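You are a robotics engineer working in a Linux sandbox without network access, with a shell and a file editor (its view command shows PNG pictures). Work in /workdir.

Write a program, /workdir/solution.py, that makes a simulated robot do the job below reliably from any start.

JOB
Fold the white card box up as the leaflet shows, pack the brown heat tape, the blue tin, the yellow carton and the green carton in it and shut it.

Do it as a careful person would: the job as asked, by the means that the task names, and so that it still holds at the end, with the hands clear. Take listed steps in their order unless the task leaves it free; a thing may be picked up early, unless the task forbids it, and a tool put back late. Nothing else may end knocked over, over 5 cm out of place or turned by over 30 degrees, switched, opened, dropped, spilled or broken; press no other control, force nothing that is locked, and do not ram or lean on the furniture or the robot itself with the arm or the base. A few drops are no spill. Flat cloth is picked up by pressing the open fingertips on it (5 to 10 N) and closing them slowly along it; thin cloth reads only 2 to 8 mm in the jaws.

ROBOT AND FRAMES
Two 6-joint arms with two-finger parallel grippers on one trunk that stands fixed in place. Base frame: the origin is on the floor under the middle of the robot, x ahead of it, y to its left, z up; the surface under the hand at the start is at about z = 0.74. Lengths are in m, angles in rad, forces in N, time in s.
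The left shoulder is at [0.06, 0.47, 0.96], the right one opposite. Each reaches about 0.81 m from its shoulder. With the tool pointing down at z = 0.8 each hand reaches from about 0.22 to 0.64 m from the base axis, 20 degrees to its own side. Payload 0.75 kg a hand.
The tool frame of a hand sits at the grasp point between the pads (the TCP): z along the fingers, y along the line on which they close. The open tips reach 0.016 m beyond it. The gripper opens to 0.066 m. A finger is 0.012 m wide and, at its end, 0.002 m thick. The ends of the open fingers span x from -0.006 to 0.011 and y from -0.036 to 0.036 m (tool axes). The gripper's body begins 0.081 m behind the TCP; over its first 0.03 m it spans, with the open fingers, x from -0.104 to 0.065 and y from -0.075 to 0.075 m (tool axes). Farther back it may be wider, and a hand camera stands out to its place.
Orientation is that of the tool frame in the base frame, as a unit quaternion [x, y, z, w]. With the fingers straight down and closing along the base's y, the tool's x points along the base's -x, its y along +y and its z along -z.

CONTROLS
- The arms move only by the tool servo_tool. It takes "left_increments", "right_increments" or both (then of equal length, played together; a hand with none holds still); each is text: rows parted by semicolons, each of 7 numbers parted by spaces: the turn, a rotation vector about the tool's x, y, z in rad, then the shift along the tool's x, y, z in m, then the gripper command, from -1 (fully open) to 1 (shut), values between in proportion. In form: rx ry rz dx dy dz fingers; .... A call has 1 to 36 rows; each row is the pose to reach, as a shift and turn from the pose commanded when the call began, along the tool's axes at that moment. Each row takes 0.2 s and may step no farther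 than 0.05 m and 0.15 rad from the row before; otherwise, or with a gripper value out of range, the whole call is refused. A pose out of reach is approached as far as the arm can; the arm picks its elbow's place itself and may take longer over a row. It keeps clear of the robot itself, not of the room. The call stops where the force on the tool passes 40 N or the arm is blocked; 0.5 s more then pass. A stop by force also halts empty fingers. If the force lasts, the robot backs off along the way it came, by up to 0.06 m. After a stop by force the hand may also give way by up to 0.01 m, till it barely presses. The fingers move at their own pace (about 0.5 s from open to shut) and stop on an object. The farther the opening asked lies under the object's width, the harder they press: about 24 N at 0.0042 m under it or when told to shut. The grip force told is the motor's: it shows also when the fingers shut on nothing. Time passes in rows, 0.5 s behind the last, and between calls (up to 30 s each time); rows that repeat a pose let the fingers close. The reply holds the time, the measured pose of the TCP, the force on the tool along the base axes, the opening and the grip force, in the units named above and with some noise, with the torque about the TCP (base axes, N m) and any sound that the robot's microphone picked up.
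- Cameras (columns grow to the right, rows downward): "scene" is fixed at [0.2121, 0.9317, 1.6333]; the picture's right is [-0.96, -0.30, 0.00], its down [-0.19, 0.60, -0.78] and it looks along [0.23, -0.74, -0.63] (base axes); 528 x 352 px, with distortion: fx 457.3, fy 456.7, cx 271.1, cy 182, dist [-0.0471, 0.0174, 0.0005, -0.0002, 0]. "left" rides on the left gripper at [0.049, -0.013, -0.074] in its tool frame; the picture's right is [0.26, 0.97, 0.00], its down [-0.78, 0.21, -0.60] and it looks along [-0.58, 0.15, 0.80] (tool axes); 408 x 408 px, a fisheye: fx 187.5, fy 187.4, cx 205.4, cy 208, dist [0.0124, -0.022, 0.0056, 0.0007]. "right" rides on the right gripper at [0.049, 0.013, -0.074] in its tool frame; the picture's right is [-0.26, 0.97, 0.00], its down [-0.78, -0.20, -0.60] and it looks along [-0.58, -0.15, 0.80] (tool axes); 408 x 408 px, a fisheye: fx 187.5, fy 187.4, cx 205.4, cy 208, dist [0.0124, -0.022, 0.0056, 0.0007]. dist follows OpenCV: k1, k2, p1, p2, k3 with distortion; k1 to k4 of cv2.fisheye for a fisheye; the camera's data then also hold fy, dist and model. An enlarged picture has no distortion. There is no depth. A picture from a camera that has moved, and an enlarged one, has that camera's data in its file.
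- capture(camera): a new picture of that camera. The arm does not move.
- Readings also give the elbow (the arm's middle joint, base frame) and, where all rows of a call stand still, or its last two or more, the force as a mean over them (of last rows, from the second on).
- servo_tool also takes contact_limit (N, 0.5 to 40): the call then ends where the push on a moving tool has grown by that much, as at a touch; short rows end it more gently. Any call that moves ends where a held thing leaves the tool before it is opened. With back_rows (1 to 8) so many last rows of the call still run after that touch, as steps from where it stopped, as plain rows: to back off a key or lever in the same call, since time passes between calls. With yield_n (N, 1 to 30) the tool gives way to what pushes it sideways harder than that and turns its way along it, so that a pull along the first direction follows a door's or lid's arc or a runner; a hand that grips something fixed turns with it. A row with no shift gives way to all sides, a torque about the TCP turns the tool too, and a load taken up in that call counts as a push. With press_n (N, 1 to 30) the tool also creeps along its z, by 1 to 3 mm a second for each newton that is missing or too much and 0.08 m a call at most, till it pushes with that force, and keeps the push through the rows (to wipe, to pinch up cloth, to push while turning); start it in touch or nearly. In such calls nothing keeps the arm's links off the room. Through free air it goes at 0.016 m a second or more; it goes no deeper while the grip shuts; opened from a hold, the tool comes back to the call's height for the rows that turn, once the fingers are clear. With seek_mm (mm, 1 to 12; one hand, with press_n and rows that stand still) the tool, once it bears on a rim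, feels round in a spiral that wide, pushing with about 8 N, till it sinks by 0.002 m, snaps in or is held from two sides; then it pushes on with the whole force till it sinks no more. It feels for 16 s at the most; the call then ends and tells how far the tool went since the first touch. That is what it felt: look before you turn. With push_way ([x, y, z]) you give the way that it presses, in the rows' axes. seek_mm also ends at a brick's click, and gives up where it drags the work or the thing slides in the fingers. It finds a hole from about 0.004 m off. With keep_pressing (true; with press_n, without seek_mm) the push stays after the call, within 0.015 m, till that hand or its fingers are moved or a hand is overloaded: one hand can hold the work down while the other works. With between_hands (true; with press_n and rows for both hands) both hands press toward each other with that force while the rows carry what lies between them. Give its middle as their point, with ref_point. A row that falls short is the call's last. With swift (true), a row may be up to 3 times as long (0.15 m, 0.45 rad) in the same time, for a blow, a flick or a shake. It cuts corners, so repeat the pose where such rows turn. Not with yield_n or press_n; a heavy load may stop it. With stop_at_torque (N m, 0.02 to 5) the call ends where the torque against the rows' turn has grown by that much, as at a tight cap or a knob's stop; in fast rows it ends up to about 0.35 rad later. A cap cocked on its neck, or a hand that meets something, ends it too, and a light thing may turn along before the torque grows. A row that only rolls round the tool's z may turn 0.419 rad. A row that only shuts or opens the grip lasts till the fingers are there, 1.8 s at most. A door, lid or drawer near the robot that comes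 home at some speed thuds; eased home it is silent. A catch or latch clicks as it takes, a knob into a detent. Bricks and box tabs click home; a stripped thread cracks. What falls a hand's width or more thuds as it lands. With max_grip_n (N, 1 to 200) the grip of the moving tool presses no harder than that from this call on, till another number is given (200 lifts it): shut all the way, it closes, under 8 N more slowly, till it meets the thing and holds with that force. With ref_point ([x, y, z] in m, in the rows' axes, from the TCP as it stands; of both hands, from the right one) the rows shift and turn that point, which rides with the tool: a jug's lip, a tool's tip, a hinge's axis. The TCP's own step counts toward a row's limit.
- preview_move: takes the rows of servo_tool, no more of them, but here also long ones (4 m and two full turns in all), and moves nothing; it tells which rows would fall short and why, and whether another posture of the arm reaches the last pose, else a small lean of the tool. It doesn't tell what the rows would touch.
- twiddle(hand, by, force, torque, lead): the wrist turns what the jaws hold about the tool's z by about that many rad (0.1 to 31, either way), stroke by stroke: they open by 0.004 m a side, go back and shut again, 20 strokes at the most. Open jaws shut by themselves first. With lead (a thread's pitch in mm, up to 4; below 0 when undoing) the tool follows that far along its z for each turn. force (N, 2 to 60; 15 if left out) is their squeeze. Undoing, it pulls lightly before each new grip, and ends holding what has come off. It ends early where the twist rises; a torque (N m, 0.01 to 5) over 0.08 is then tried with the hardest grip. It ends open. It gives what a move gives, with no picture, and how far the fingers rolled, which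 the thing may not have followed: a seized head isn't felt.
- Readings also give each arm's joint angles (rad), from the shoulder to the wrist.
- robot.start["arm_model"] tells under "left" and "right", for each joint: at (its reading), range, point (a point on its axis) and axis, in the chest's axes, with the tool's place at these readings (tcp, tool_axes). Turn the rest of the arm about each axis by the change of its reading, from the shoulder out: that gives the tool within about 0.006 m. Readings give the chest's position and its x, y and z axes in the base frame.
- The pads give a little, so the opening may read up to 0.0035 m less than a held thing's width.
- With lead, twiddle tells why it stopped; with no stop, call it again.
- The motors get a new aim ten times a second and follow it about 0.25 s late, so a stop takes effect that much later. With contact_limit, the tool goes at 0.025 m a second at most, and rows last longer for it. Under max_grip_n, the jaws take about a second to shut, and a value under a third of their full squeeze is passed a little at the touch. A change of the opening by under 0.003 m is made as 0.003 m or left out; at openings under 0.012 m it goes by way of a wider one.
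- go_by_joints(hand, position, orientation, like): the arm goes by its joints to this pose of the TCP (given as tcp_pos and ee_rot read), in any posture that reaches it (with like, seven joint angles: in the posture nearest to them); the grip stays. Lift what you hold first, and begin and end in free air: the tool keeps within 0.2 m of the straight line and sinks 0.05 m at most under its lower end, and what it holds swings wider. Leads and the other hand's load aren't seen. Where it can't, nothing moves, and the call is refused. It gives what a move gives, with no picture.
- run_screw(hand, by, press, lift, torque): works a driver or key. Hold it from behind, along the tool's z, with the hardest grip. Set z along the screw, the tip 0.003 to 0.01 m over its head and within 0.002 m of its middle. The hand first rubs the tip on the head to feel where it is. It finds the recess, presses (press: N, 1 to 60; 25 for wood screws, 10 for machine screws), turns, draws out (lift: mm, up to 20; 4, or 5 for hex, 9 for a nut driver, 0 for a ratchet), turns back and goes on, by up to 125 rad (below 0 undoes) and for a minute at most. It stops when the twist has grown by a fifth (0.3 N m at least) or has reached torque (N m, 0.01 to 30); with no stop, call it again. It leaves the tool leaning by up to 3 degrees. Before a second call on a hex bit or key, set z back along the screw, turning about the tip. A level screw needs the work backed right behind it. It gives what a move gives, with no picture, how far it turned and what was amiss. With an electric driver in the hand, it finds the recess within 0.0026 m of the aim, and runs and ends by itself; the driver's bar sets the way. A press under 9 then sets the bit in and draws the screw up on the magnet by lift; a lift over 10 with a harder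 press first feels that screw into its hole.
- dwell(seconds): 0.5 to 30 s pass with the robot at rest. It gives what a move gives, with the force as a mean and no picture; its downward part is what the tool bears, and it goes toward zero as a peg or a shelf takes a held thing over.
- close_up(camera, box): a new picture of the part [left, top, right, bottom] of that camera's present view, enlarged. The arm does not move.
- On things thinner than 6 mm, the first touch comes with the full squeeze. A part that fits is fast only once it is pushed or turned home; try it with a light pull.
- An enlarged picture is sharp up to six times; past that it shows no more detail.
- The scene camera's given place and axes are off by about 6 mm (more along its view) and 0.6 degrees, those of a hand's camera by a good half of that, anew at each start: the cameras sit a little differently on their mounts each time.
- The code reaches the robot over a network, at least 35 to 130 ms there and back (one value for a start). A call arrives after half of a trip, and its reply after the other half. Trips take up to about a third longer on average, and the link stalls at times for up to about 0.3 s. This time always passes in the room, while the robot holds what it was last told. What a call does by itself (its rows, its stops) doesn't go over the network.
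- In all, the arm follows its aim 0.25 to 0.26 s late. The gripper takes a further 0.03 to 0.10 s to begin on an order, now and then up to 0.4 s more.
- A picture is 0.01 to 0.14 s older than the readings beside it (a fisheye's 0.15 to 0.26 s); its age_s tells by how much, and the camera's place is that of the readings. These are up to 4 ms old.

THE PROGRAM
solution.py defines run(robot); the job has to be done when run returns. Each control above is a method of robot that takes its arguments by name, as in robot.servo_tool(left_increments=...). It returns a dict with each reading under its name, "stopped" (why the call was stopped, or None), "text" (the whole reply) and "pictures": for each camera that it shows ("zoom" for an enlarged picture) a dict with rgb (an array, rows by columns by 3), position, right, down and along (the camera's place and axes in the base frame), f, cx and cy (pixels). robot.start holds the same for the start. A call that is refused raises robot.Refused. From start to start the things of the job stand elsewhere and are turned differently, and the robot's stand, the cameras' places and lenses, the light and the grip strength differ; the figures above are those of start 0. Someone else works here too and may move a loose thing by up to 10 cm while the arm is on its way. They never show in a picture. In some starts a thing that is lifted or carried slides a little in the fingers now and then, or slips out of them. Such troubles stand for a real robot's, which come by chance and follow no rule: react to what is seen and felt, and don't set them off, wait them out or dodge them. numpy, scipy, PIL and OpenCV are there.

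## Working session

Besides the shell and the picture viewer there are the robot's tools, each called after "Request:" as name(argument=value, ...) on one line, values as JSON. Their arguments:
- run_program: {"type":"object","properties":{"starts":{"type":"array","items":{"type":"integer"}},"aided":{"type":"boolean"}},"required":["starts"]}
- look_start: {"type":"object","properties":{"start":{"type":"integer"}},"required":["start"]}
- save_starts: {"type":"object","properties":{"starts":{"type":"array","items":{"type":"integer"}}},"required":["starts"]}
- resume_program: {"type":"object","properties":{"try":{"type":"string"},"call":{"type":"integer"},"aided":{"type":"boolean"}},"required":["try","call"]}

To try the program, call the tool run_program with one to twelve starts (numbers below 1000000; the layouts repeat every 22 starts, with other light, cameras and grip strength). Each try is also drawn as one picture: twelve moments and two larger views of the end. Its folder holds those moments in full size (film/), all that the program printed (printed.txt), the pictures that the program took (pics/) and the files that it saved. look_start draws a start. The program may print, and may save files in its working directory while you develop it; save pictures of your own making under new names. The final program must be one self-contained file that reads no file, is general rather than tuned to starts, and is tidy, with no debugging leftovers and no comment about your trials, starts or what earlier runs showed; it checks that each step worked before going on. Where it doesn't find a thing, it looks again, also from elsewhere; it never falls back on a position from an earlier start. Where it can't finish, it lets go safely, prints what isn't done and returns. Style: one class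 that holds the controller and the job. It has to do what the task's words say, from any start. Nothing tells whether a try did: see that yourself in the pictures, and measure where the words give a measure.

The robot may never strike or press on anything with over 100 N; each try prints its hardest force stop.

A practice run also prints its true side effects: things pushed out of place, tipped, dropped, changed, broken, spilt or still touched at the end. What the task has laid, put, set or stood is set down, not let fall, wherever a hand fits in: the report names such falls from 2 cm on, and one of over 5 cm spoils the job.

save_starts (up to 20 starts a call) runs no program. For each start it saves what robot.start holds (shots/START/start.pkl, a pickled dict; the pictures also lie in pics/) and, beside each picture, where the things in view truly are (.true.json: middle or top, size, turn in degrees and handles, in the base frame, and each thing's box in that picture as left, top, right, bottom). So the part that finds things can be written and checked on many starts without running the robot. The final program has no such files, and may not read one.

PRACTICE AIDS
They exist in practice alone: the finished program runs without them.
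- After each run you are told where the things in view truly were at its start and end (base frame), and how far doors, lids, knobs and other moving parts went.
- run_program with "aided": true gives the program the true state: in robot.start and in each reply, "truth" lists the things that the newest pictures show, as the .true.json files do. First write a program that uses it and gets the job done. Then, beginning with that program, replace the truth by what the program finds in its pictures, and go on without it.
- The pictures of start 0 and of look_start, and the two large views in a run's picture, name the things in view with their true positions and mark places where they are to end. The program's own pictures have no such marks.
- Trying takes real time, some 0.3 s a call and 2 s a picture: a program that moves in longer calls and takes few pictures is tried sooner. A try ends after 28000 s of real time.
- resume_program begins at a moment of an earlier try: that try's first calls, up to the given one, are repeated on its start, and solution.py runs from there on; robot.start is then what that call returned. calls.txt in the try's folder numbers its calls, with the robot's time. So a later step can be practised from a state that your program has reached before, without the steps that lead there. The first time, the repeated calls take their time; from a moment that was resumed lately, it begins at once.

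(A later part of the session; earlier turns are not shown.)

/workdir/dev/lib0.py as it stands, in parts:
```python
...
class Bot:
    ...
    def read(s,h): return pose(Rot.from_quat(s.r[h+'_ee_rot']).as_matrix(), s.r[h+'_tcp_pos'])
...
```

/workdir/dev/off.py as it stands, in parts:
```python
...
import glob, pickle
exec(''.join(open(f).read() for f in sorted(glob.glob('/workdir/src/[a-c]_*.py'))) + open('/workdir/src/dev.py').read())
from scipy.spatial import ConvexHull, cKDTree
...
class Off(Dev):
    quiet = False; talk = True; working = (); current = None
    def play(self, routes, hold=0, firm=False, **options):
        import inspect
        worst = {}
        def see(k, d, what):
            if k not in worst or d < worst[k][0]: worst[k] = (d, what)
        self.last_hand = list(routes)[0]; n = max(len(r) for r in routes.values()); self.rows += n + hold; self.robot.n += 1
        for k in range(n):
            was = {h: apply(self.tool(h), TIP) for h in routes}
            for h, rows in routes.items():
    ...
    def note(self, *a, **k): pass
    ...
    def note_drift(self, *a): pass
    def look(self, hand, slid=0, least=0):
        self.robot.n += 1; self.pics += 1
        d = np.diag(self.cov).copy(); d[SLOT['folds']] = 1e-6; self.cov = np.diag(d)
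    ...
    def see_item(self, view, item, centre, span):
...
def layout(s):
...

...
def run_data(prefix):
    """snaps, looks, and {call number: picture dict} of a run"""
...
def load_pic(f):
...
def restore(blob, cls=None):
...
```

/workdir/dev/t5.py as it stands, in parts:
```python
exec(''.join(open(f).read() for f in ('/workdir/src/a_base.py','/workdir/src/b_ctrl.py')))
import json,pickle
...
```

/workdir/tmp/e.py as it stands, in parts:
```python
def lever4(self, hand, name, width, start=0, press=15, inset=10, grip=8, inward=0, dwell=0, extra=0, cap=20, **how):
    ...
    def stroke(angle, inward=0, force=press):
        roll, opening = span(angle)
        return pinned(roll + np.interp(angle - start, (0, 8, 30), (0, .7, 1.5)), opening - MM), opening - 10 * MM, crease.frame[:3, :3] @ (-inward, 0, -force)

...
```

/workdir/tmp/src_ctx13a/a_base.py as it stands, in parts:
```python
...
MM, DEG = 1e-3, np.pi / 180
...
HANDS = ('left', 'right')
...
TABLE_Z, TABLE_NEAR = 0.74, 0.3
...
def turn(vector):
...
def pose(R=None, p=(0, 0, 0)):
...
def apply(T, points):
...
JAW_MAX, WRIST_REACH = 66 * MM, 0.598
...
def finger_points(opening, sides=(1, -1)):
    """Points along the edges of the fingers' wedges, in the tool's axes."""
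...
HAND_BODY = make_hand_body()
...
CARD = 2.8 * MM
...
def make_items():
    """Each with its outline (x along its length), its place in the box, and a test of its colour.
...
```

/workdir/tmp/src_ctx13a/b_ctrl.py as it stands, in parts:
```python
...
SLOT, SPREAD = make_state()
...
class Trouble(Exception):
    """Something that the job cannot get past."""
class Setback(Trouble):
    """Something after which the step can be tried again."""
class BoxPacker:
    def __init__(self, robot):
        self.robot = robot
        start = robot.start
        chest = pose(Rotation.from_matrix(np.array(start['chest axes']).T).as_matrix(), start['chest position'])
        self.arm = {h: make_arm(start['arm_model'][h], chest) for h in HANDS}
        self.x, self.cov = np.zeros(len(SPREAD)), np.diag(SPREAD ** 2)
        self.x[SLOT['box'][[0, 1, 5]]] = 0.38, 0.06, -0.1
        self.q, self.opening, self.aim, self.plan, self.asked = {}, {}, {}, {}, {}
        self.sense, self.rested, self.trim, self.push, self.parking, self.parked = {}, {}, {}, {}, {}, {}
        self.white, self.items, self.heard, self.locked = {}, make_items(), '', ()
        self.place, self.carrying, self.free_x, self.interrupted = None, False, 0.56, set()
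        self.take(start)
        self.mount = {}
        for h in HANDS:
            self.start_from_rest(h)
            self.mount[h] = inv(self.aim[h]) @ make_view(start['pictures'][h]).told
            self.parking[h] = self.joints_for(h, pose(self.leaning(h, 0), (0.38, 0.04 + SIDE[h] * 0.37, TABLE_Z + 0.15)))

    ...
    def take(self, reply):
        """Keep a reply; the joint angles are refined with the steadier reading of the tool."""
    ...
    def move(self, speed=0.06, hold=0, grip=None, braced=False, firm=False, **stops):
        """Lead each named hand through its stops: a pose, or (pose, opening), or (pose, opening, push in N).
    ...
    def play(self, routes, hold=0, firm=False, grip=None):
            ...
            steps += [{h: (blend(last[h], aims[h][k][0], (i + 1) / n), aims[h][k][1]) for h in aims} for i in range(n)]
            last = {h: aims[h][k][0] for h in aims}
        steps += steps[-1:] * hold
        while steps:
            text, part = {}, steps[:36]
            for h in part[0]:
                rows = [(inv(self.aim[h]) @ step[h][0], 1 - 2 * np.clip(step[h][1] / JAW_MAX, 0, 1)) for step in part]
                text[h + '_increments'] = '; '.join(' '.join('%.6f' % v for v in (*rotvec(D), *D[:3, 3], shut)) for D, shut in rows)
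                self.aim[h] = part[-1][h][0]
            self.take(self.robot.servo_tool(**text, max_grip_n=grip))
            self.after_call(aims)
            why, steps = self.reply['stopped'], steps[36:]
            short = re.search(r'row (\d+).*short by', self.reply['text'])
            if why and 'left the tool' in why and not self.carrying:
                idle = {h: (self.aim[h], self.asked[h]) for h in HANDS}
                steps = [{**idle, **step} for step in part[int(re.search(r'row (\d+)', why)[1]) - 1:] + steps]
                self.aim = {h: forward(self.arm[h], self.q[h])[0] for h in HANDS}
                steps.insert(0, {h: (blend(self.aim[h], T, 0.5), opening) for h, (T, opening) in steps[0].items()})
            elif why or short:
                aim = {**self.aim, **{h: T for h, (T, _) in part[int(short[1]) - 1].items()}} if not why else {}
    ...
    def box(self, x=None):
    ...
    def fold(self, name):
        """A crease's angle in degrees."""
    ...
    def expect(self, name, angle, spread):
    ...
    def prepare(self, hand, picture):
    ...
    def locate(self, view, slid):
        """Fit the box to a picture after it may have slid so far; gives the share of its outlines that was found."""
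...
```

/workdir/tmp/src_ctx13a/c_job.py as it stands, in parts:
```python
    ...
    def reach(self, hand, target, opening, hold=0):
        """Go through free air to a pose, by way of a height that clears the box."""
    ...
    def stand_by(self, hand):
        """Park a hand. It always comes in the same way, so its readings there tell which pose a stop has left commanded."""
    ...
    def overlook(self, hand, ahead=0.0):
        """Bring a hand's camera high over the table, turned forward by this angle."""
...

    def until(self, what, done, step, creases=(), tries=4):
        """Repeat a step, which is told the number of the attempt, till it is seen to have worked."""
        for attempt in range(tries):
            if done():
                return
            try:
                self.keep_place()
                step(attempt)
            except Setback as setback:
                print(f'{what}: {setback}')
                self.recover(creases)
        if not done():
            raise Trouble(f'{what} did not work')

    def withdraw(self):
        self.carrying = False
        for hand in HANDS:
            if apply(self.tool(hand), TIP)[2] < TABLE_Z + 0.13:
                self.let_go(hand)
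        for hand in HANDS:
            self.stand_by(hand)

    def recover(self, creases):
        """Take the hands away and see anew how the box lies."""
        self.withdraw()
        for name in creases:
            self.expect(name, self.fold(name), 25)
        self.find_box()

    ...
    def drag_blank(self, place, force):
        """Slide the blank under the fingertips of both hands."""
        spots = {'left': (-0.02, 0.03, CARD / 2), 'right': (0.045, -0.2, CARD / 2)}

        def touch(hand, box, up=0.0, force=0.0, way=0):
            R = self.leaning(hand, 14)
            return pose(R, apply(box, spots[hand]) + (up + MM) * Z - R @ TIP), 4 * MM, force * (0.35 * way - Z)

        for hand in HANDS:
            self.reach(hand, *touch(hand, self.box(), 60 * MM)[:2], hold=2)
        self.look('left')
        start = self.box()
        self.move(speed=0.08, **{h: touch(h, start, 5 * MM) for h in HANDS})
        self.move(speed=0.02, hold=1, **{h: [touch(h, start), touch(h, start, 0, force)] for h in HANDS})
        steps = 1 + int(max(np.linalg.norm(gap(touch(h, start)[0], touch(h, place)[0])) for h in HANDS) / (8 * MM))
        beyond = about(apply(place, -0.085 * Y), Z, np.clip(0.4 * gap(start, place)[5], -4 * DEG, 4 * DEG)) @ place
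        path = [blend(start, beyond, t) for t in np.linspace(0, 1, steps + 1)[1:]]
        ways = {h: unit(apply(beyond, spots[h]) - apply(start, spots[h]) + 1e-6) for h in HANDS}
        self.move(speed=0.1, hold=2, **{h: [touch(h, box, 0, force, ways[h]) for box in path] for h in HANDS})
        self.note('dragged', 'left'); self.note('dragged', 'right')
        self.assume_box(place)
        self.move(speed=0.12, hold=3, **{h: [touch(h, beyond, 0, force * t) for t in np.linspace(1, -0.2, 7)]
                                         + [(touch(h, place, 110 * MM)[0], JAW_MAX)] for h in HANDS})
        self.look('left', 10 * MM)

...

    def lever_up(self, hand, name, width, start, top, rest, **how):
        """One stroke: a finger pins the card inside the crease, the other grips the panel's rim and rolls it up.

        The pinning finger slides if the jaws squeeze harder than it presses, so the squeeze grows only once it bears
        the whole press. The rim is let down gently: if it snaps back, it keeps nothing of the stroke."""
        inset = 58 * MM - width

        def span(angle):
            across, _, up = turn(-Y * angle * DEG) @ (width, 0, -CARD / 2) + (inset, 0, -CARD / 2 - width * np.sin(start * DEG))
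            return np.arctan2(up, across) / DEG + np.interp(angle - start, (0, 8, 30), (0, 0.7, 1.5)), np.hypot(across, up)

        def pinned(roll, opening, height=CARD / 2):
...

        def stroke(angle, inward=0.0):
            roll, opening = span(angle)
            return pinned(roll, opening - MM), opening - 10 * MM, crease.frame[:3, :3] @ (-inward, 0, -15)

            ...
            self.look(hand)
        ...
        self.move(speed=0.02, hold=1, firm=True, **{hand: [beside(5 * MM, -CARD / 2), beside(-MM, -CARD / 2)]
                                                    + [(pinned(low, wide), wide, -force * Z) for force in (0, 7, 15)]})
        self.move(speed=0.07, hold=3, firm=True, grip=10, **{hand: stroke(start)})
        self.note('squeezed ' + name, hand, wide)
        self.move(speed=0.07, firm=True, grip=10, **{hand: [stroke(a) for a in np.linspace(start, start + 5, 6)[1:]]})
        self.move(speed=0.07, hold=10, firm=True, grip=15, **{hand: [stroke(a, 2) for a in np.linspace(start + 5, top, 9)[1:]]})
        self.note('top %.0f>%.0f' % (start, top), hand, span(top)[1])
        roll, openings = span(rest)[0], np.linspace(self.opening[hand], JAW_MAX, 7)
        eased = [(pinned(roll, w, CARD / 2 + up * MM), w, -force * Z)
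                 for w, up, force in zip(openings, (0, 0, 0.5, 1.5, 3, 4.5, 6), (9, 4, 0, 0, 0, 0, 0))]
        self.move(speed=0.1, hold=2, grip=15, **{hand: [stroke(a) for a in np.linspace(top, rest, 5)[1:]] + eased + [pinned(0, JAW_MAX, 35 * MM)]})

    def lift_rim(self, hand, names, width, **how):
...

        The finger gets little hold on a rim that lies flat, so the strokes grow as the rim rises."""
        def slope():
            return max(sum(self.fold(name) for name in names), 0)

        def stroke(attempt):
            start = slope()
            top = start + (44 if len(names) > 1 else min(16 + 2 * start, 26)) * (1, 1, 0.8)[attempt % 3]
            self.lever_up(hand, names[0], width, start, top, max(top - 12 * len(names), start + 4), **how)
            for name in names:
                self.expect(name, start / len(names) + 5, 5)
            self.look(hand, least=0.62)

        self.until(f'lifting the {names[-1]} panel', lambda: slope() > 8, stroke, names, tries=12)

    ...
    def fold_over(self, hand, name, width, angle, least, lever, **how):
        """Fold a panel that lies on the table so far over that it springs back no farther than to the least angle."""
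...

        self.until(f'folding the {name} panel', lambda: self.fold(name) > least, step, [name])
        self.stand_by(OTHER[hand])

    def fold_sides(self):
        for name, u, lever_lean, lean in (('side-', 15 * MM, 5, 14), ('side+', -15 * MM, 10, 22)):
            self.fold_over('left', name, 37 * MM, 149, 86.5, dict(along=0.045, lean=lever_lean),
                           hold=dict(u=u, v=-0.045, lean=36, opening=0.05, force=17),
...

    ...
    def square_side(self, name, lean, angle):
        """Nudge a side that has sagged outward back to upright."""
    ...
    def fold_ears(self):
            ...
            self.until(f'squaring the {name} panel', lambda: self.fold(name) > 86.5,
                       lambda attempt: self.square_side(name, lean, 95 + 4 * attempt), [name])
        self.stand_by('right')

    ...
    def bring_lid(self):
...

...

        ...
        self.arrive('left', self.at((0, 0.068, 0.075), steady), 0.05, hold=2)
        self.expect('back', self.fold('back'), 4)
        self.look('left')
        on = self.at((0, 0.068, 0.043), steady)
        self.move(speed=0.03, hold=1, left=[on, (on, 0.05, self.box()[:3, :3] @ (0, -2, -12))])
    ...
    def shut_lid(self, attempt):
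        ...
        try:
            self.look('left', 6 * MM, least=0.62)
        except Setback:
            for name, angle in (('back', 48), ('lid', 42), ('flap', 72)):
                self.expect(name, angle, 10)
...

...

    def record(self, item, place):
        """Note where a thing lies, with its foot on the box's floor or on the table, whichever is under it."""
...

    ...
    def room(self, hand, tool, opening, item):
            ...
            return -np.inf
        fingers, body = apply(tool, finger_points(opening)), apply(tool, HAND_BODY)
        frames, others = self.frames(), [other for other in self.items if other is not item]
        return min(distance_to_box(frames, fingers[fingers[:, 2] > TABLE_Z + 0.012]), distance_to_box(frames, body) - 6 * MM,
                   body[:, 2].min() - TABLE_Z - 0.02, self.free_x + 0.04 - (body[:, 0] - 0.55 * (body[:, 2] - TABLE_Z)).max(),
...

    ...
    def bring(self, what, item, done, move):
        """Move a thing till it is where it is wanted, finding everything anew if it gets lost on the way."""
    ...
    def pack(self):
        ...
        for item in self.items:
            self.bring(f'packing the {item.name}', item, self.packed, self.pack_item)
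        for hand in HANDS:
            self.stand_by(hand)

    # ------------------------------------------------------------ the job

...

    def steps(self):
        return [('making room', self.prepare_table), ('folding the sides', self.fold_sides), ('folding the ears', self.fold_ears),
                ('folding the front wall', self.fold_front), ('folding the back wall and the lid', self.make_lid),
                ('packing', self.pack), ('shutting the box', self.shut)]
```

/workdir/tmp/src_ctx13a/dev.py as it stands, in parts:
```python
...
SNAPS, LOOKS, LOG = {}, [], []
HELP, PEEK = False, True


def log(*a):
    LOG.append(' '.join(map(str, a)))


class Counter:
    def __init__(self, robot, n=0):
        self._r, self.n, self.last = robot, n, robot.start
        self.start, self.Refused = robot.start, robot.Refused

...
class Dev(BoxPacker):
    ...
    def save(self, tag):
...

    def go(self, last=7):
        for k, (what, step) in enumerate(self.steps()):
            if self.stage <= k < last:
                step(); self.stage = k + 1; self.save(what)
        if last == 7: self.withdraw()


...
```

```bash
cd /workdir && awk '/CHECKPOINT folding the back/{f=1} f' runs/082_start35/log.txt | cut -c1-200 | head -60; cat runs/082_start35/printed.txt; ls runs/082_start35/pics | tail -12; cat runs/082_start39/log.txt | cut -c1-200 | head -50
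```

```text
CHECKPOINT folding the back wall and the lid call 564 t 1065.8
  #568 find_items brown 518 224 fill 0.73 (T+3 -0 +0 tilt 0) box [121.1 172.3]
  #568 find_items blue 551 105 fill 0.81 (T+2 -0 +0 tilt 0) box [163.4  56.4]
  #568 find_items yellow 537 -14 fill 0.88 (T+3 +1 +0 +1 tilt 0) box [159.7 -63.4]
  #568 find_items green 549 -91 fill 0.84 (T+3 +1 +0 -2 tilt 0) box [ 178.0 -138.7]
  plan brown heat tape left heading 92>85 lean 12>12 cost 1
  #570 approach brown 518 224 fill 0.89 (T+3 -0 +0 tilt 0) box [120.7 172.2]
   #575 at l w 61.2/0N miss [3.5 0.2 1.9] F [ 0  0 -5]
   #576 gripped l w 45.8(47.0)/15N miss [5.7 0.3 3.7] F [ 3 -1 -1]
  #577 STOP ['pack_item', 'carry', 'move'] stopped in row 15 (left hand): the held thing left the tool; the commanded pose is now the measured 
   #580 drift l 5.6 mm 0.46 deg
   #582 drift r 5.2 mm 0.88 deg
#584 find_box l 381 64 -4.8 fit 0.86/244 (T+3 -0 -0) | top 90/T87 | inner 88/T92
   #586 drift l 4.1 mm 0.13 deg
  #588 find_items brown 388 109 fill 0.25 (T+2 +1 +19 tilt 56) box [ 2.9 44.6]
  #588 find_items blue 550 105 fill 0.80 (T+3 -0 +0 tilt 0) box [165.0  54.7]
  #588 find_items yellow 538 -15 fill 0.89 (T+2 +2 +0 +1 tilt 0) box [162.3 -65.6]
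  #588 find_items green 550 -91 fill 0.85 (T+2 +1 +0 -2 tilt 0) box [ 180.7 -140.7]
  #592 find_items brown 390 116 fill 0.41 (T+0 -6 +19 tilt 56) box [ 4.2 52.6]
  #592 find_items blue 551 107 fill 0.77 (T+2 -2 +0 tilt 0) box [165.1  56.3]
  #592 find_items yellow 537 -13 fill 0.91 (T+3 -0 +0 +1 tilt 0) box [161.9 -63.6]
  #592 find_items green 549 -89 fill 0.88 (T+3 -1 +0 +0 tilt 0) box [ 179.9 -138.4]
  #596 find_items brown 388 108 fill 0.47 (T+2 +2 +19 tilt 56) box [ 3.3 44.1]
  #596 find_items blue 551 104 fill 0.77 (T+2 +1 +0 tilt 0) box [165.3  54.1]
  #596 find_items yellow 537 -13 fill 0.65 (T+3 +0 +0 +3 tilt 0) box [161.6 -64.4]
  #596 find_items green 491 209 fill 0.00 (T+61 -299 +0 +3 tilt 0) box [ 97.5 153.3]
  #600 find_items brown 389 115 fill 0.59 (T+1 -5 +19 tilt 56) box [ 3.7 51.5]
  #600 find_items blue 553 109 fill 0.11 (T+0 -4 +0 tilt 0) box [167.3  58.9]
  #600 find_items yellow 537 -13 fill 0.90 (T+3 -0 +0 +1 tilt 0) box [161.6 -64.1]
  #600 find_items green 549 -88 fill 0.84 (T+3 -2 +0 +2 tilt 0) box [ 179.8 -138.2]
  plan brown heat tape left heading 173>85 lean 12>12 cost 12
   #602 drift r 5.0 mm 0.36 deg
  #604 approach brown 395 110 fill 0.39 (T-5 -0 +16 tilt 56) box [10.1 47.0]
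  #606 approach brown 394 102 fill 0.37 (T-4 +8 +16 tilt 56) box [ 9.2 38.9]
  #608 approach brown 393 112 fill 0.51 (T-3 -2 +16 tilt 56) box [ 7.9 48.9]
   #612 at l w 63.0/0N miss [-1.0 -0.9  0.3] F [1 0 4]
   #613 gripped l w 25.2(47.0)/16N miss [-1.1 -0.6 -0.1] F [0 1 5]
#618 find_box l 378 53 -6.3 fit 0.83/237 (T+3 +1 +0) | top 90/T86 | inner 88/T93 | flap 47/T69
  #622 find_items brown 402 117 fill 0.18 (T-3 -11 +18 tilt 90) box [16.3 66.1]
  #622 find_items blue 550 105 fill 0.80 (T+3 -0 +0 tilt 0) box [165.1  70.2]
  #622 find_items yellow 538 -15 fill 0.89 (T+2 +2 +0 +1 tilt 0) box [166.0 -50.0]
  #622 find_items green 550 -91 fill 0.85 (T+2 +1 +0 -2 tilt 0) box [ 186.4 -124.6]
  #626 find_items brown 496 334 fill 0.24 (T-97 -228 +18 tilt 90) box [ 86.6 291.9]
  #626 find_items blue 551 106 fill 0.76 (T+2 -1 +0 tilt 0) box [166.0  71.7]
  #626 find_items yellow 538 -13 fill 0.91 (T+2 -0 +0 +1 tilt 0) box [166.2 -48.0]
  #626 find_items green 550 -89 fill 0.88 (T+2 -1 +0 -2 tilt 0) box [ 186.2 -122.6]
   #628 drift r 4.6 mm 0.31 deg
  #630 find_items brown 396 93 fill 0.16 (T+3 +13 +18 tilt 90) box [13.5 40.9]
  #630 find_items blue 551 104 fill 0.77 (T+2 +1 +0 tilt 0) box [165.8  69.7]
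  #630 find_items yellow 537 -13 fill 0.57 (T+3 +0 +0 +3 tilt 0) box [165.3 -48.5]
  #630 find_items green 519 -39 fill 0.00 (T+33 -51 +0 -88 tilt 0) box [150.6 -75.9]
   #632 drift l 5.4 mm 0.18 deg
  #634 find_items brown 497 333 fill 0.19 (T-98 -227 +18 tilt 90) box [ 87.2 291.3]
  #634 find_items blue 555 109 fill 0.10 (T-2 -4 +0 tilt 0) box [169.3  74.3]
  #634 find_items yellow 537 -13 fill 0.90 (T+3 -0 +0 +1 tilt 0) box [165.7 -48.5]
  #634 find_items green 550 -89 fill 0.83 (T+2 -1 +0 -2 tilt 0) box [ 186.2 -122.6]
  #638 find_items brown 396 92 fill 0.19 (T+3 +14 +18 tilt 90) box [13.5 40.3]
  #638 find_items blue 550 105 fill 0.76 (T+3 -0 +0 tilt 0) box [165.1  70.2]
  #638 find_items yellow 538 -14 fill 0.89 (T+2 +1 +0 +1 tilt 0) box [165.9 -49.0]
  #638 find_items green 390 208 fill 0.00 (T+162 -298 +0 +7 tilt 0) box [ -4.9 154.9]
packing the brown heat tape: stopped in row 15 (left hand): the held thing left the tool; the commanded pose is now the measured one
packing the brown heat tape: it is not in the fingers
FAIL stage 5 Trouble('the brown heat tape cannot be found')
680_left.json
680_left.png
684_right.json
684_right.png
689_left.json
689_left.png
693_right.json
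693_right.png
697_left.json
697_left.png
701_right.json
701_right.png
#4 calibrate l 322 79 -38.3 fit 0.92/235 (T+5 +10 +1)
#7 calibrate l 320 87 -38.5 fit 0.97/220 (T+7 +2 +1)
#9 calibrate l 323 87 -37.8 fit 0.97/231 (T+4 +2 +1)
#11 calibrate l 322 87 -37.6 fit 0.96/76 (T+5 +2 +1)
#15 calibrate r 321 77 -33.9 fit 0.96/194 (T+6 +12 -3)
#18 calibrate r 332 70 -36.9 fit 0.98/132 (T-5 +19 -0)
#20 calibrate r 350 69 -39.9 fit 0.96/231 (T-23 +20 +3)
#22 calibrate r 347 72 -39.6 fit 0.95/131 (T-20 +17 +3)
#26 get_bearings l 347 72 -39.6 fit 0.09/239 (T-20 +17 +3) FAILED
#28 find_box l 327 85 -37.4 fit 0.92/245 (T+0 +4 +0)
  #32 find_items brown 539 204 fill 0.64 (T+2 +6 +0 tilt 0) box [ 96.5 223.5]
  #32 find_items blue 559 106 fill 0.77 (T+2 +4 +0 tilt 0) box [172.0 157.4]
  #32 find_items yellow 553 23 fill 0.89 (T+1 +4 +0 -0 tilt 0) box [217.6  88.3]
  #32 find_items green 500 -154 fill 0.84 (T+1 +4 +0 +1 tilt 0) box [283.1 -84.5]
  plan green carton right heading -204>-204 lean 9>9 cost 3
  #36 approach green 501 -161 fill 0.91 (T+0 +11 +0 +1 tilt 0) box [288.0 -89.9]
   #40 at r w 16.2/0N miss [-0.2 -1.8  0.2] F [-1 -3  3]
   #41 shoved r w 16.2/0N miss [ 4.7 -0.8 -1.1] F [-2  1  8]
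  #43 leave green 540 -156 fill 0.90 (T-1 +12 +0 +1 tilt 0) box [316.1 -61.8]
#46 drag_blank l 328 86 -37.4 fit 0.94/165 (T-1 +3 +0)
  #48 right hand out of reach, approached as far as the arm can: row 3 (row 3: the arm would meet the robot's body; short by 0.013 m and 0.035 rad)
   #54 drift r 7.2 mm 1.82 deg
#56 find_box l 328 85 -37.3 fit 0.92/250 (T-1 +4 +0)
#61 drag_blank l 328 87 -37.4 fit 0.94/165 (T-1 +2 +0)
  #63 right hand out of reach, approached as far as the arm can: row 2 (row 2: the arm would meet the robot's body; short by 0.005 m and 0.0 rad)
   #69 drift r 6.1 mm 0.26 deg
#71 find_box l 328 86 -37.4 fit 0.90/248 (T+0 +4 +0)
#76 drag_blank l 328 87 -37.5 fit 0.95/165 (T+0 +3 +1)
  #78 right hand out of reach, approached as far as the arm can: row 2 (row 2: the arm would meet the robot's body; short by 0.004 m and 0.0 rad)
#86 find_box l 328 86 -37.4 fit 0.91/249 (T+0 +4 +0)
#91 drag_blank l 328 87 -37.5 fit 0.95/166 (T-0 +3 +0)
  #93 right hand out of reach, approached as far as the arm can: row 3 (row 3: the arm would meet the robot's body; short by 0.015 m and 0.035 rad)
   #99 drift r 10.4 mm 2.45 deg
#101 find_box l 328 86 -37.3 fit 0.92/247 (T-0 +4 +0)
#106 drag_blank l 328 88 -37.4 fit 0.94/160 (T-0 +2 +0)
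  #108 right hand out of reach, approached as far as the arm can: row 2 (row 2: the arm would meet the robot's body; short by 0.005 m and 0.0 rad)
#116 find_box l 328 86 -37.4 fit 0.92/249 (T+0 +4 +0)
#121 drag_blank l 328 88 -37.5 fit 0.95/159 (T-0 +2 +0)
  #123 right hand out of reach, approached as far as the arm can: row 3 (row 3: the arm would meet the robot's body; short by 0.017 m and 0.052 rad)
   #129 drift r 9.5 mm 2.52 deg
#131 find_box l 328 88 -37.4 fit 0.92/248 (T-0 +3 +0)

  File "solution.py", line 2042, in run
    job(j)
    ~~~^^^
  File "solution.py", line 2049, in job
    j.go()
    ~~~~^^
  File "solution.py", line 2035, in go
    step(); self.stage = k + 1; self.save(what)
```

```bash
cd /workdir && python3 dev/t35.py 082_start41 3 553 645; python3 - <<'E'
import cv2
im=cv2.imread('/workdir/tmp/m.png'); cv2.imwrite('/workdir/tmp/m1.png',cv2.resize(im,None,fx=.75,fy=.75))
E
python3 dev/pic.py 082_start35 584 588 596 604 618 622
```

```text
553 3.0 0.75 [ 0.0 -0.0] [-10.6 161.6 109.6] [89.4 89.5 88.6]
645 3.0 0.77 [0.0 0.0] [-10.7 160.6 108.6] [89.2 88.9 89.4]
```

View /workdir/tmp/m1.png

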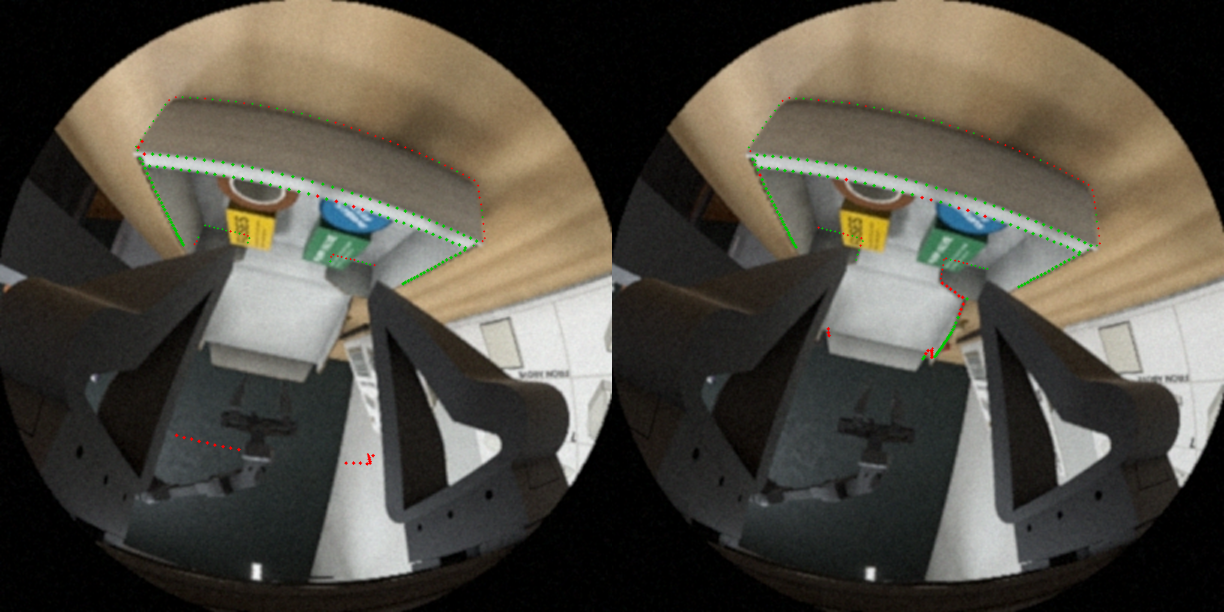

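View /workdir/tmp/m.png

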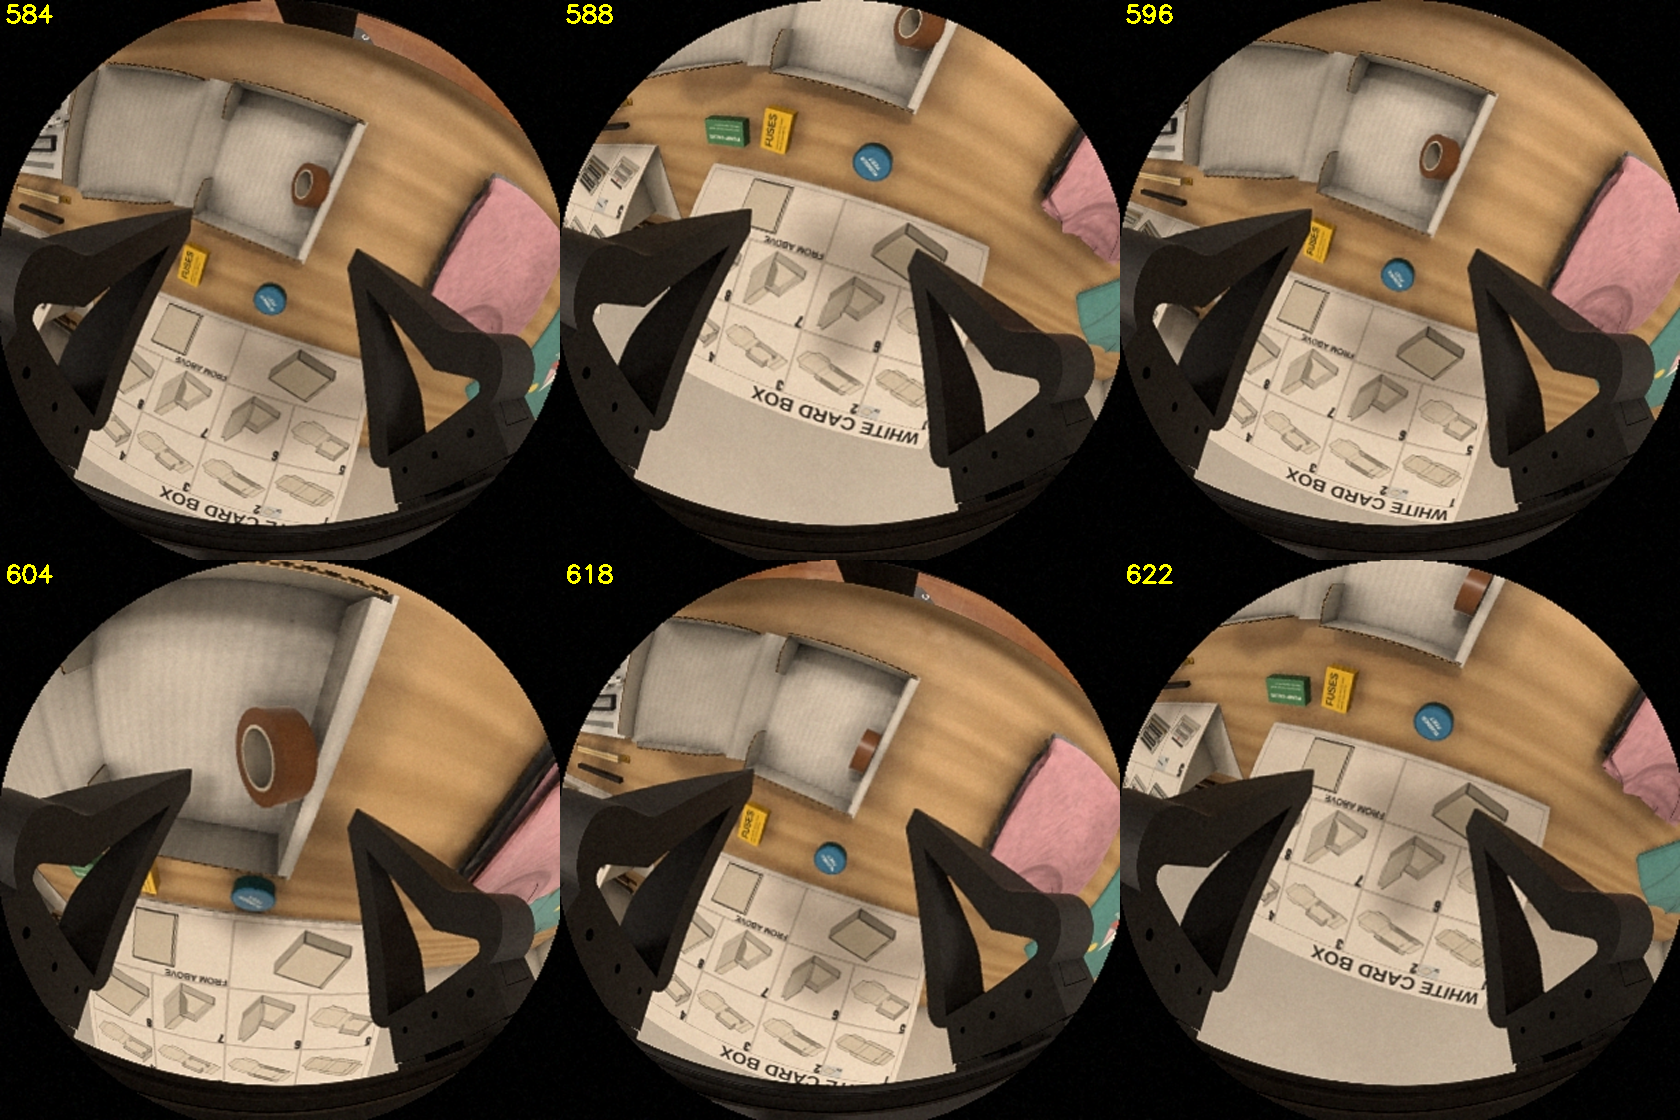

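```bash
cd /workdir
python3 - <<'E'
import re
p='/workdir/src/c_job.py'; s=open(p).read()
def rep(a,b,n=1):
    global s
    assert s.count(a)==n,(a,s.count(a)); s=s.replace(a,b)
rep('''    def until(self, what, done, step, creases=(), tries=4):
        """Repeat a step, which is told the number of the attempt, till it is seen to have worked."""
''','''    def until(self, what, done, step, creases=(), tries=4, enough=None):
        """Repeat a step, which is told the number of the attempt, till it is seen to have worked.

        When the tries are used up, a result that is only good enough will do."""
''')
rep('''        if not done():
            raise Trouble(f'{what} did not work')''','''        if not (enough or done)():
            raise Trouble(f'{what} did not work')''')
rep('''        spots = {'left': (-0.02, 0.03, CARD / 2), 'right': (0.045, -0.2, CARD / 2)}

''','''        def spot(u, v):
            clear_of_stand = (0.285 - apply(self.box(), v * Y)[0]) / self.box()[0, 0]
            return np.clip(clear_of_stand, u, 0.095), v, CARD / 2

''')
rep('''        for hand in HANDS:
            self.reach(hand, *touch(hand, self.box(), 60 * MM)[:2], hold=2)
''','''        spots = {'left': spot(-0.02, 0.03), 'right': spot(0.045, -0.195)}
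        for hand in HANDS:
            self.reach(hand, *touch(hand, self.box(), 60 * MM)[:2], hold=2)
''')
# lever
rep('''    def lever_up(self, hand, name, width, start, top, rest, **how):
        """One stroke: a finger pins the card inside the crease, the other grips the panel's rim and rolls it up.

        The pinning finger slides if the jaws squeeze harder than it presses, so the squeeze grows only once it bears
        the whole press. The rim is let down gently: if it snaps back, it keeps nothing of the stroke."""
''','''    def lever_up(self, hand, name, width, start, top, rest, force, **how):
        """One stroke: a finger pins the card inside the crease, the other grips the panel's rim and rolls it up.

        The pinning finger slides if the jaws squeeze harder than it presses, so the squeeze grows only once it bears
        the whole press. The rim is let down gently: if it snaps back, it keeps nothing of the stroke.
        Tells whether the rim was still held at the top."""
''')
rep("crease.frame[:3, :3] @ (-inward, 0, -15)","crease.frame[:3, :3] @ (-inward, 0, -force)")
rep("+ [(pinned(low, wide), wide, -force * Z) for force in (0, 7, 15)]})","+ [(pinned(low, wide), wide, -t * force * Z) for t in (0, 0.47, 1)]})")
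rep("self.move(speed=0.07, hold=3, firm=True, grip=10, **{hand: stroke(start)})","self.move(speed=0.07, hold=3, firm=True, grip=force - 5, **{hand: stroke(start)})")
rep("self.move(speed=0.07, firm=True, grip=10, **{hand: [stroke(a)","self.move(speed=0.07, firm=True, grip=force - 5, **{hand: [stroke(a)")
rep("self.move(speed=0.07, hold=10, firm=True, grip=15, **{hand: [stroke(a, 2)","self.move(speed=0.07, hold=10, firm=True, grip=force, **{hand: [stroke(a, 2)")
rep('''        self.note('top %.0f>%.0f' % (start, top), hand, span(top)[1])
''','''        self.note('top %.0f>%.0f f%d' % (start, top, force), hand, span(top)[1])
        held = self.reply[hand + '_grip_force'] > 5
''')
rep('''        eased = [(pinned(roll, w, CARD / 2 + up * MM), w, -force * Z)
                 for w, up, force in zip(openings, (0, 0, 0.5, 1.5, 3, 4.5, 6), (9, 4, 0, 0, 0, 0, 0))]
        self.move(speed=0.1, hold=2, grip=15, **{hand: [stroke(a) for a in np.linspace(top, rest, 5)[1:]] + eased + [pinned(0, JAW_MAX, 35 * MM)]})
''','''        eased = [(pinned(roll, w, CARD / 2 + up * MM), w, -t * force * Z)
                 for w, up, t in zip(openings, (0, 0, 0.5, 1.5, 3, 4.5, 6), (0.6, 0.27, 0, 0, 0, 0, 0))]
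        self.move(speed=0.1, hold=2, grip=force,
                  **{hand: [stroke(a) for a in np.linspace(top, rest, 5)[1:]] + eased + [pinned(0, JAW_MAX, 35 * MM)]})
        return held
''')
rep('''        The finger gets little hold on a rim that lies flat, so the strokes grow as the rim rises."""
''','''        The finger gets little hold on a rim that lies flat, so the strokes grow as the rim rises.
        A slip calls for more force, and a rim that was held but has sprung back for a higher stroke."""
''')
rep('''            start = slope()
            top = start + (44 if len(names) > 1 else min(16 + 2 * start, 26)) * (1, 1, 0.8)[attempt % 3]
            self.lever_up(hand, names[0], width, start, top, max(top - 12 * len(names), start + 4), **how)
            for name in names:
                self.expect(name, start / len(names) + 5, 5)
            self.look(hand, least=0.62)

''','''            nonlocal force, rise
            start = slope()
            top = start + len(names) * rise + min(2 * start, 10) * (len(names) == 1)
            held = self.lever_up(hand, names[0], width, start, top, max(top - 12 * len(names), start + 4), force, **how)
            for name in names:
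                self.expect(name, start / len(names) + 5, 5)
            self.look(hand, least=0.62)
            if slope() < start + 2:
                rise += 3 if held else -2 * (force == 21)
                force = min(force + 3 * (attempt > 0 or not held), 21)

        force, rise = 15, 16 if len(names) == 1 else 22
''')
rep('''        self.until(f'folding the {name} panel', lambda: self.fold(name) > least, step, [name])
''','''        self.until(f'folding the {name} panel', lambda: self.fold(name) > least, step, [name], enough=lambda: self.fold(name) > least - 4)
''')
rep('''        for name, u, lever_lean, lean in (('side-', 15 * MM, 5, 14), ('side+', -15 * MM, 10, 22)):
            self.fold_over('left', name, 37 * MM, 149, 86.5,''','''        for name, angle, u, lever_lean, lean in (('side-', 153, 15 * MM, 5, 14), ('side+', 156, -15 * MM, 10, 22)):
            self.fold_over('left', name, 37 * MM, angle, 86.5,''')
rep('''                       lambda attempt: self.square_side(name, lean, 95 + 4 * attempt), [name])''',
'''                       lambda attempt: self.square_side(name, lean, 97 + 5 * attempt), [name], tries=2, enough=lambda: self.fold(name) > 83)''')
rep('''        self.expect('back', self.fold('back'), 4)
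        self.look('left')
''','''        self.look('left')
''')
rep('''        self.look('left')
        lid = self.fold('lid') + 4
''','''        self.look('left')
        lid = self.fold('lid') + 4
        if not 45 < lid < 86:
            raise Setback('it has not come over')
''')
rep('''            self.look('left', 6 * MM, least=0.62)
        except Setback:
''','''            view = self.look('left', 6 * MM, least=0.55)
            shut = all(self.see_item(view, item, item.pose[:3, 3], 0.02)[1] < 0.25 for item in self.items)
        except Setback:
            shut = False
        if not shut:
''')
rep('''        fingers, body = apply(tool, finger_points(opening)), apply(tool, HAND_BODY)
''','''        fingers, body = apply(tool, finger_points(opening)), apply(tool, HAND_BODY)
        fingers = np.r_[fingers, apply(tool, np.linspace(-0.5, 0.5, 13)[:, None] * opening * Y)]
''')
open(p,'w').write(s)
E
cat > dev/t38.py <<'E'
exec(open('/workdir/dev/off.py').read())
for d in sorted(glob.glob('/workdir/runs/08[12]_start*')+glob.glob('/workdir/runs/074_start*')):
    try: S,L,P=run_data(d.split('/')[-1])
    except Exception as e: continue
    for l in L:
        if l['who']=='shut_lid':
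            j=restore(l['state']); view=j.prepare(l['hand'], load_pic(P[l['n']]))
            sh=j.locate(view,6*MM)
            print(d[-11:],l['n'],'%.2f'%sh,[round(float(j.see_item(view,i,i.pose[:3,3],0.02)[1]),2) for i in j.items],l['truth'].get('back'),l['truth'].get('lid'),'%.0f %.0f'%(j.fold('back'),j.fold('lid')))
E
python3 dev/t38.py
```

```text
074_start23 502 0.82 [0.0, 0.0, 0.0, 0.0] None 92.8 88 94
074_start30 660 0.67 [0.0, 0.0, 0.0, 0.0] None 92.6 88 94
074_start40 549 0.73 [0.0, 0.0, 0.0, 0.0] None 93.5 89 96
081_start29 540 0.70 [0.0, 0.0, 0.0, 0.0] None 90.6 90 91
082_start33 577 0.73 [0.0, 0.0, 0.0, 0.0] None 92.8 89 96
082_start36 607 0.69 [0.0, 0.0, 0.0, 0.0] None 93.2 88 95
082_start41 579 0.13 [0.85, 0.94, 0.57, 0.59] None -2.5 89 92
082_start41 671 0.73 [0.0, 0.0, 0.0, 0.0] None 92.7 88 95
082_start42 564 0.74 [0.0, 0.0, 0.0, 0.0] None 90.6 88 90
082_start43 654 0.66 [0.0, 0.0, 0.0, 0.0] None 93.1 87 96
082_start47 595 0.67 [0.0, 0.0, 0.0, 0.0] None 93.4 88 95
```

```bash
cd /workdir && python3 - <<'E'
p='/workdir/src/c_job.py'; s=open(p).read()
def rep(a,b,n=1):
    global s
    assert s.count(a)==n,(a,s.count(a)); s=s.replace(a,b)
rep("np.linspace(-0.5, 0.5, 13)[:, None] * opening * Y)]","np.linspace(-0.5, 0.5, 27)[:, None] * opening * Y)]")
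rep('''    def recover(self, creases):''','''    def recover(self, creases=()):''')
rep('''            view = self.look('left', 6 * MM, least=0.55)
            shut = all(self.see_item(view, item, item.pose[:3, 3], 0.02)[1] < 0.25 for item in self.items)
''','''            shut = not self.in_sight(self.look('left', 6 * MM, least=0.55))
''')
rep('''    def record(self, item, place):''','''    def in_sight(self, view):
        """How many of the things a picture shows in their places."""
        return sum(self.see_item(view, item, item.pose[:3, 3], 0.01)[1] > 0.3 for item in self.items)

    def record(self, item, place):''')
rep('''            self.bring(f'packing the {item.name}', item, self.packed, self.pack_item)
        for hand in HANDS:
            self.stand_by(hand)
''','''            self.bring(f'packing the {item.name}', item, self.packed, self.pack_item)
        self.overlook('left')
        if self.in_sight(self.look('left')) < len(self.items):
            raise Setback('not everything is in the box')
''')
rep('''    def steps(self):
        return [('making room', self.prepare_table), ('folding the sides', self.fold_sides), ('folding the ears', self.fold_ears),
                ('folding the front wall', self.fold_front), ('folding the back wall and the lid', self.make_lid),
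                ('packing', self.pack), ('shutting the box', self.shut)]
''','''    def see_through(self, what, step):
        """Whether a step of the job got done; after a mishap it is taken up again from how things stand."""
        for attempt in range(3):
            try:
                if attempt:
                    self.recover()
                step()
                self.save(what)
                return True
            except (Trouble, self.robot.Refused) as trouble:
                print(f'{what}: {trouble}')
        return False

    def do_job(self):
        steps = [('making room', self.prepare_table), ('folding the sides', self.fold_sides), ('folding the ears', self.fold_ears),
                 ('folding the front wall', self.fold_front), ('folding the back wall and the lid', self.make_lid),
                 ('packing', self.pack), ('shutting the box', self.shut)][self.stage:]
        while steps and self.see_through(*steps[0]):
            steps.pop(0)
            self.stage += 1
        self.see_through('taking the hands away', self.withdraw)
        print('Not done: ' + ', '.join(what for what, _ in steps) if steps else 'The box is folded, packed and shut.')
''')
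open(p,'w').write(s)
p='/workdir/src/b_ctrl.py'; s=open(p).read()
rep("self.white, self.items, self.heard, self.locked = {}, make_items(), '', ()","self.white, self.items, self.heard, self.locked = dict.fromkeys(HANDS, 0), make_items(), '', ()")
rep('''                self.aim[h] = part[-1][h][0]
            self.take(self.robot.servo_tool(**text, max_grip_n=grip))
''','''            self.take(self.robot.servo_tool(**text, max_grip_n=grip))
            self.aim.update({h: T for h, (T, _) in part[-1].items()})
''')
open(p,'w').write(s)
p='/workdir/src/dev.py'; s=open(p).read()
rep('''    def go(self, last=7):
        for k, (what, step) in enumerate(self.steps()):
            if self.stage <= k < last:
                step(); self.stage = k + 1; self.save(what)
        if last == 7: self.withdraw()
''','''    def go(self):
        self.do_job()
''')
rep("HELP, PEEK = False, True","HELP, PEEK = False, False")
rep('''def log(*a):
    LOG.append(' '.join(map(str, a)))
''','''def log(*a):
    LOG.append(' '.join(map(str, a)))


_print = print
def print(*a):
    log('PRINT', *a); _print(*a)
''')
open(p,'w').write(s)
E
cat exp/e42.py; ./mk.sh exp/all.py; cat > dev/t39.py <<'E'
exec(open('/workdir/dev/off.py').read())
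Off.look=lambda self,*a,**k:None
for s in range(22):
    j=layout(s); j.talk=False
    place=pose(turn(Z*-5*DEG),(0.379,0.063,TABLE_Z+CARD/2)); b=j.x[SLOT['box']].copy()
    for it in j.items: it.pose=None
    try: j.drag_blank(place,6); end='ok'
    except Trouble as e: end=str(e)
    print(s,b[:2]*1000,round(b[5]/DEG),end,'; '.join('%s %.0f %s'%(k,d*1000,w) for k,(d,w,f) in j.worst.items() if k in('stand','hands','elbow')))
E
python3 dev/t39.py
```

```text
def job(j):
    j.free_x = .6
    j.go()Traceback (most recent call last):
  File "/workdir/dev/t39.py", line 7, in <module>
    try: j.drag_blank(place,6); end='ok'
         ~~~~~~~~~~~~^^^^^^^^^
  File "<string>", line 1146, in drag_blank
  File "<string>", line 575, in move
TypeError: Off.play() takes from 2 to 4 positional arguments but 5 were given
```

```bash
cd /workdir && sed -i 's/def play(self, routes, hold=0, firm=False, \*\*options):/def play(self, routes, hold=0, firm=False, grip=None):/; s/def look(self, hand, slid=0, least=0):/def look(self, hand, slid=0, far=0, least=0):/' dev/off.py && python3 dev/t39.py
```

```text
0 [398.0  46.0] -28 ok elbow 86 l; hands 64 rdummy/dummy; stand 99 rrail
1 [350.0 114.0] -29 ok elbow 92 r; hands 64 ldummy/dummy; stand 48 rrail
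2 [352.0 134.0] -16 ok elbow 92 r; hands 64 rdummy/dummy; stand 94 lrail
3 [328.0 158.0] 11 ok elbow 68 r; hands 64 ldummy/dummy; stand 56 lrail
4 [348.0 102.0] -8 ok elbow 92 r; hands 65 ldummy/dummy; stand 85 lrail
5 [387.0 117.0] -8 ok elbow 84 r; hands 65 ldummy/dummy; stand 112 lrail
6 [339.0  55.0] -5 ok elbow 92 r; hands 66 ldummy/dummy; stand 75 lrail
7 [401.0  51.0] -5 ok elbow 89 l; hands 66 ldummy/dummy; stand 115 lrail
8 [435.0 117.0] -24 ok elbow 85 r; hands 64 ldummy/dummy; stand 107 lrail
9 [397.0 115.0] 11 ok elbow 60 r; hands 64 ldummy/dummy; stand 123 lrail
10 [394.0  66.0] -20 ok elbow 92 r; hands 64 ldummy/dummy; stand 107 lrail
11 [390.0  95.0] -16 ok elbow 92 r; hands 64 ldummy/dummy; stand 107 lrail
12 [415.0  65.0] 6 ok elbow 74 r; hands 64 rdummy/dummy; stand 123 lrail
13 [352.0 128.0] -8 ok elbow 89 r; hands 65 rdummy/dummy; stand 89 lrail
14 [320.0 108.0] -8 ok elbow 92 r; hands 65 rdummy/dummy; stand 57 lrail
15 [371.0 103.0] -18 ok elbow 92 r; hands 64 ldummy/dummy; stand 107 rrail
16 [417.0   6.0] -7 ok elbow 74 l; hands 65 rdummy/dummy; stand 113 lrail
17 [327.0  89.0] -37 ok elbow 81 r; hands 82 ldummy/dummy; stand 38 rrail
18 [318.0  23.0] 6 ok elbow 92 r; hands 64 rdummy/dummy; stand 48 lrail
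19 [384.0  63.0] -5 ok elbow 92 r; hands 66 rdummy/dummy; stand 115 lrail
20 [440.0 133.0] -10 ok elbow 69 r; hands 64 rdummy/dummy; stand 111 lrail
21 [418.0 120.0] -14 ok elbow 81 r; hands 64 ldummy/dummy; stand 107 lrail
```

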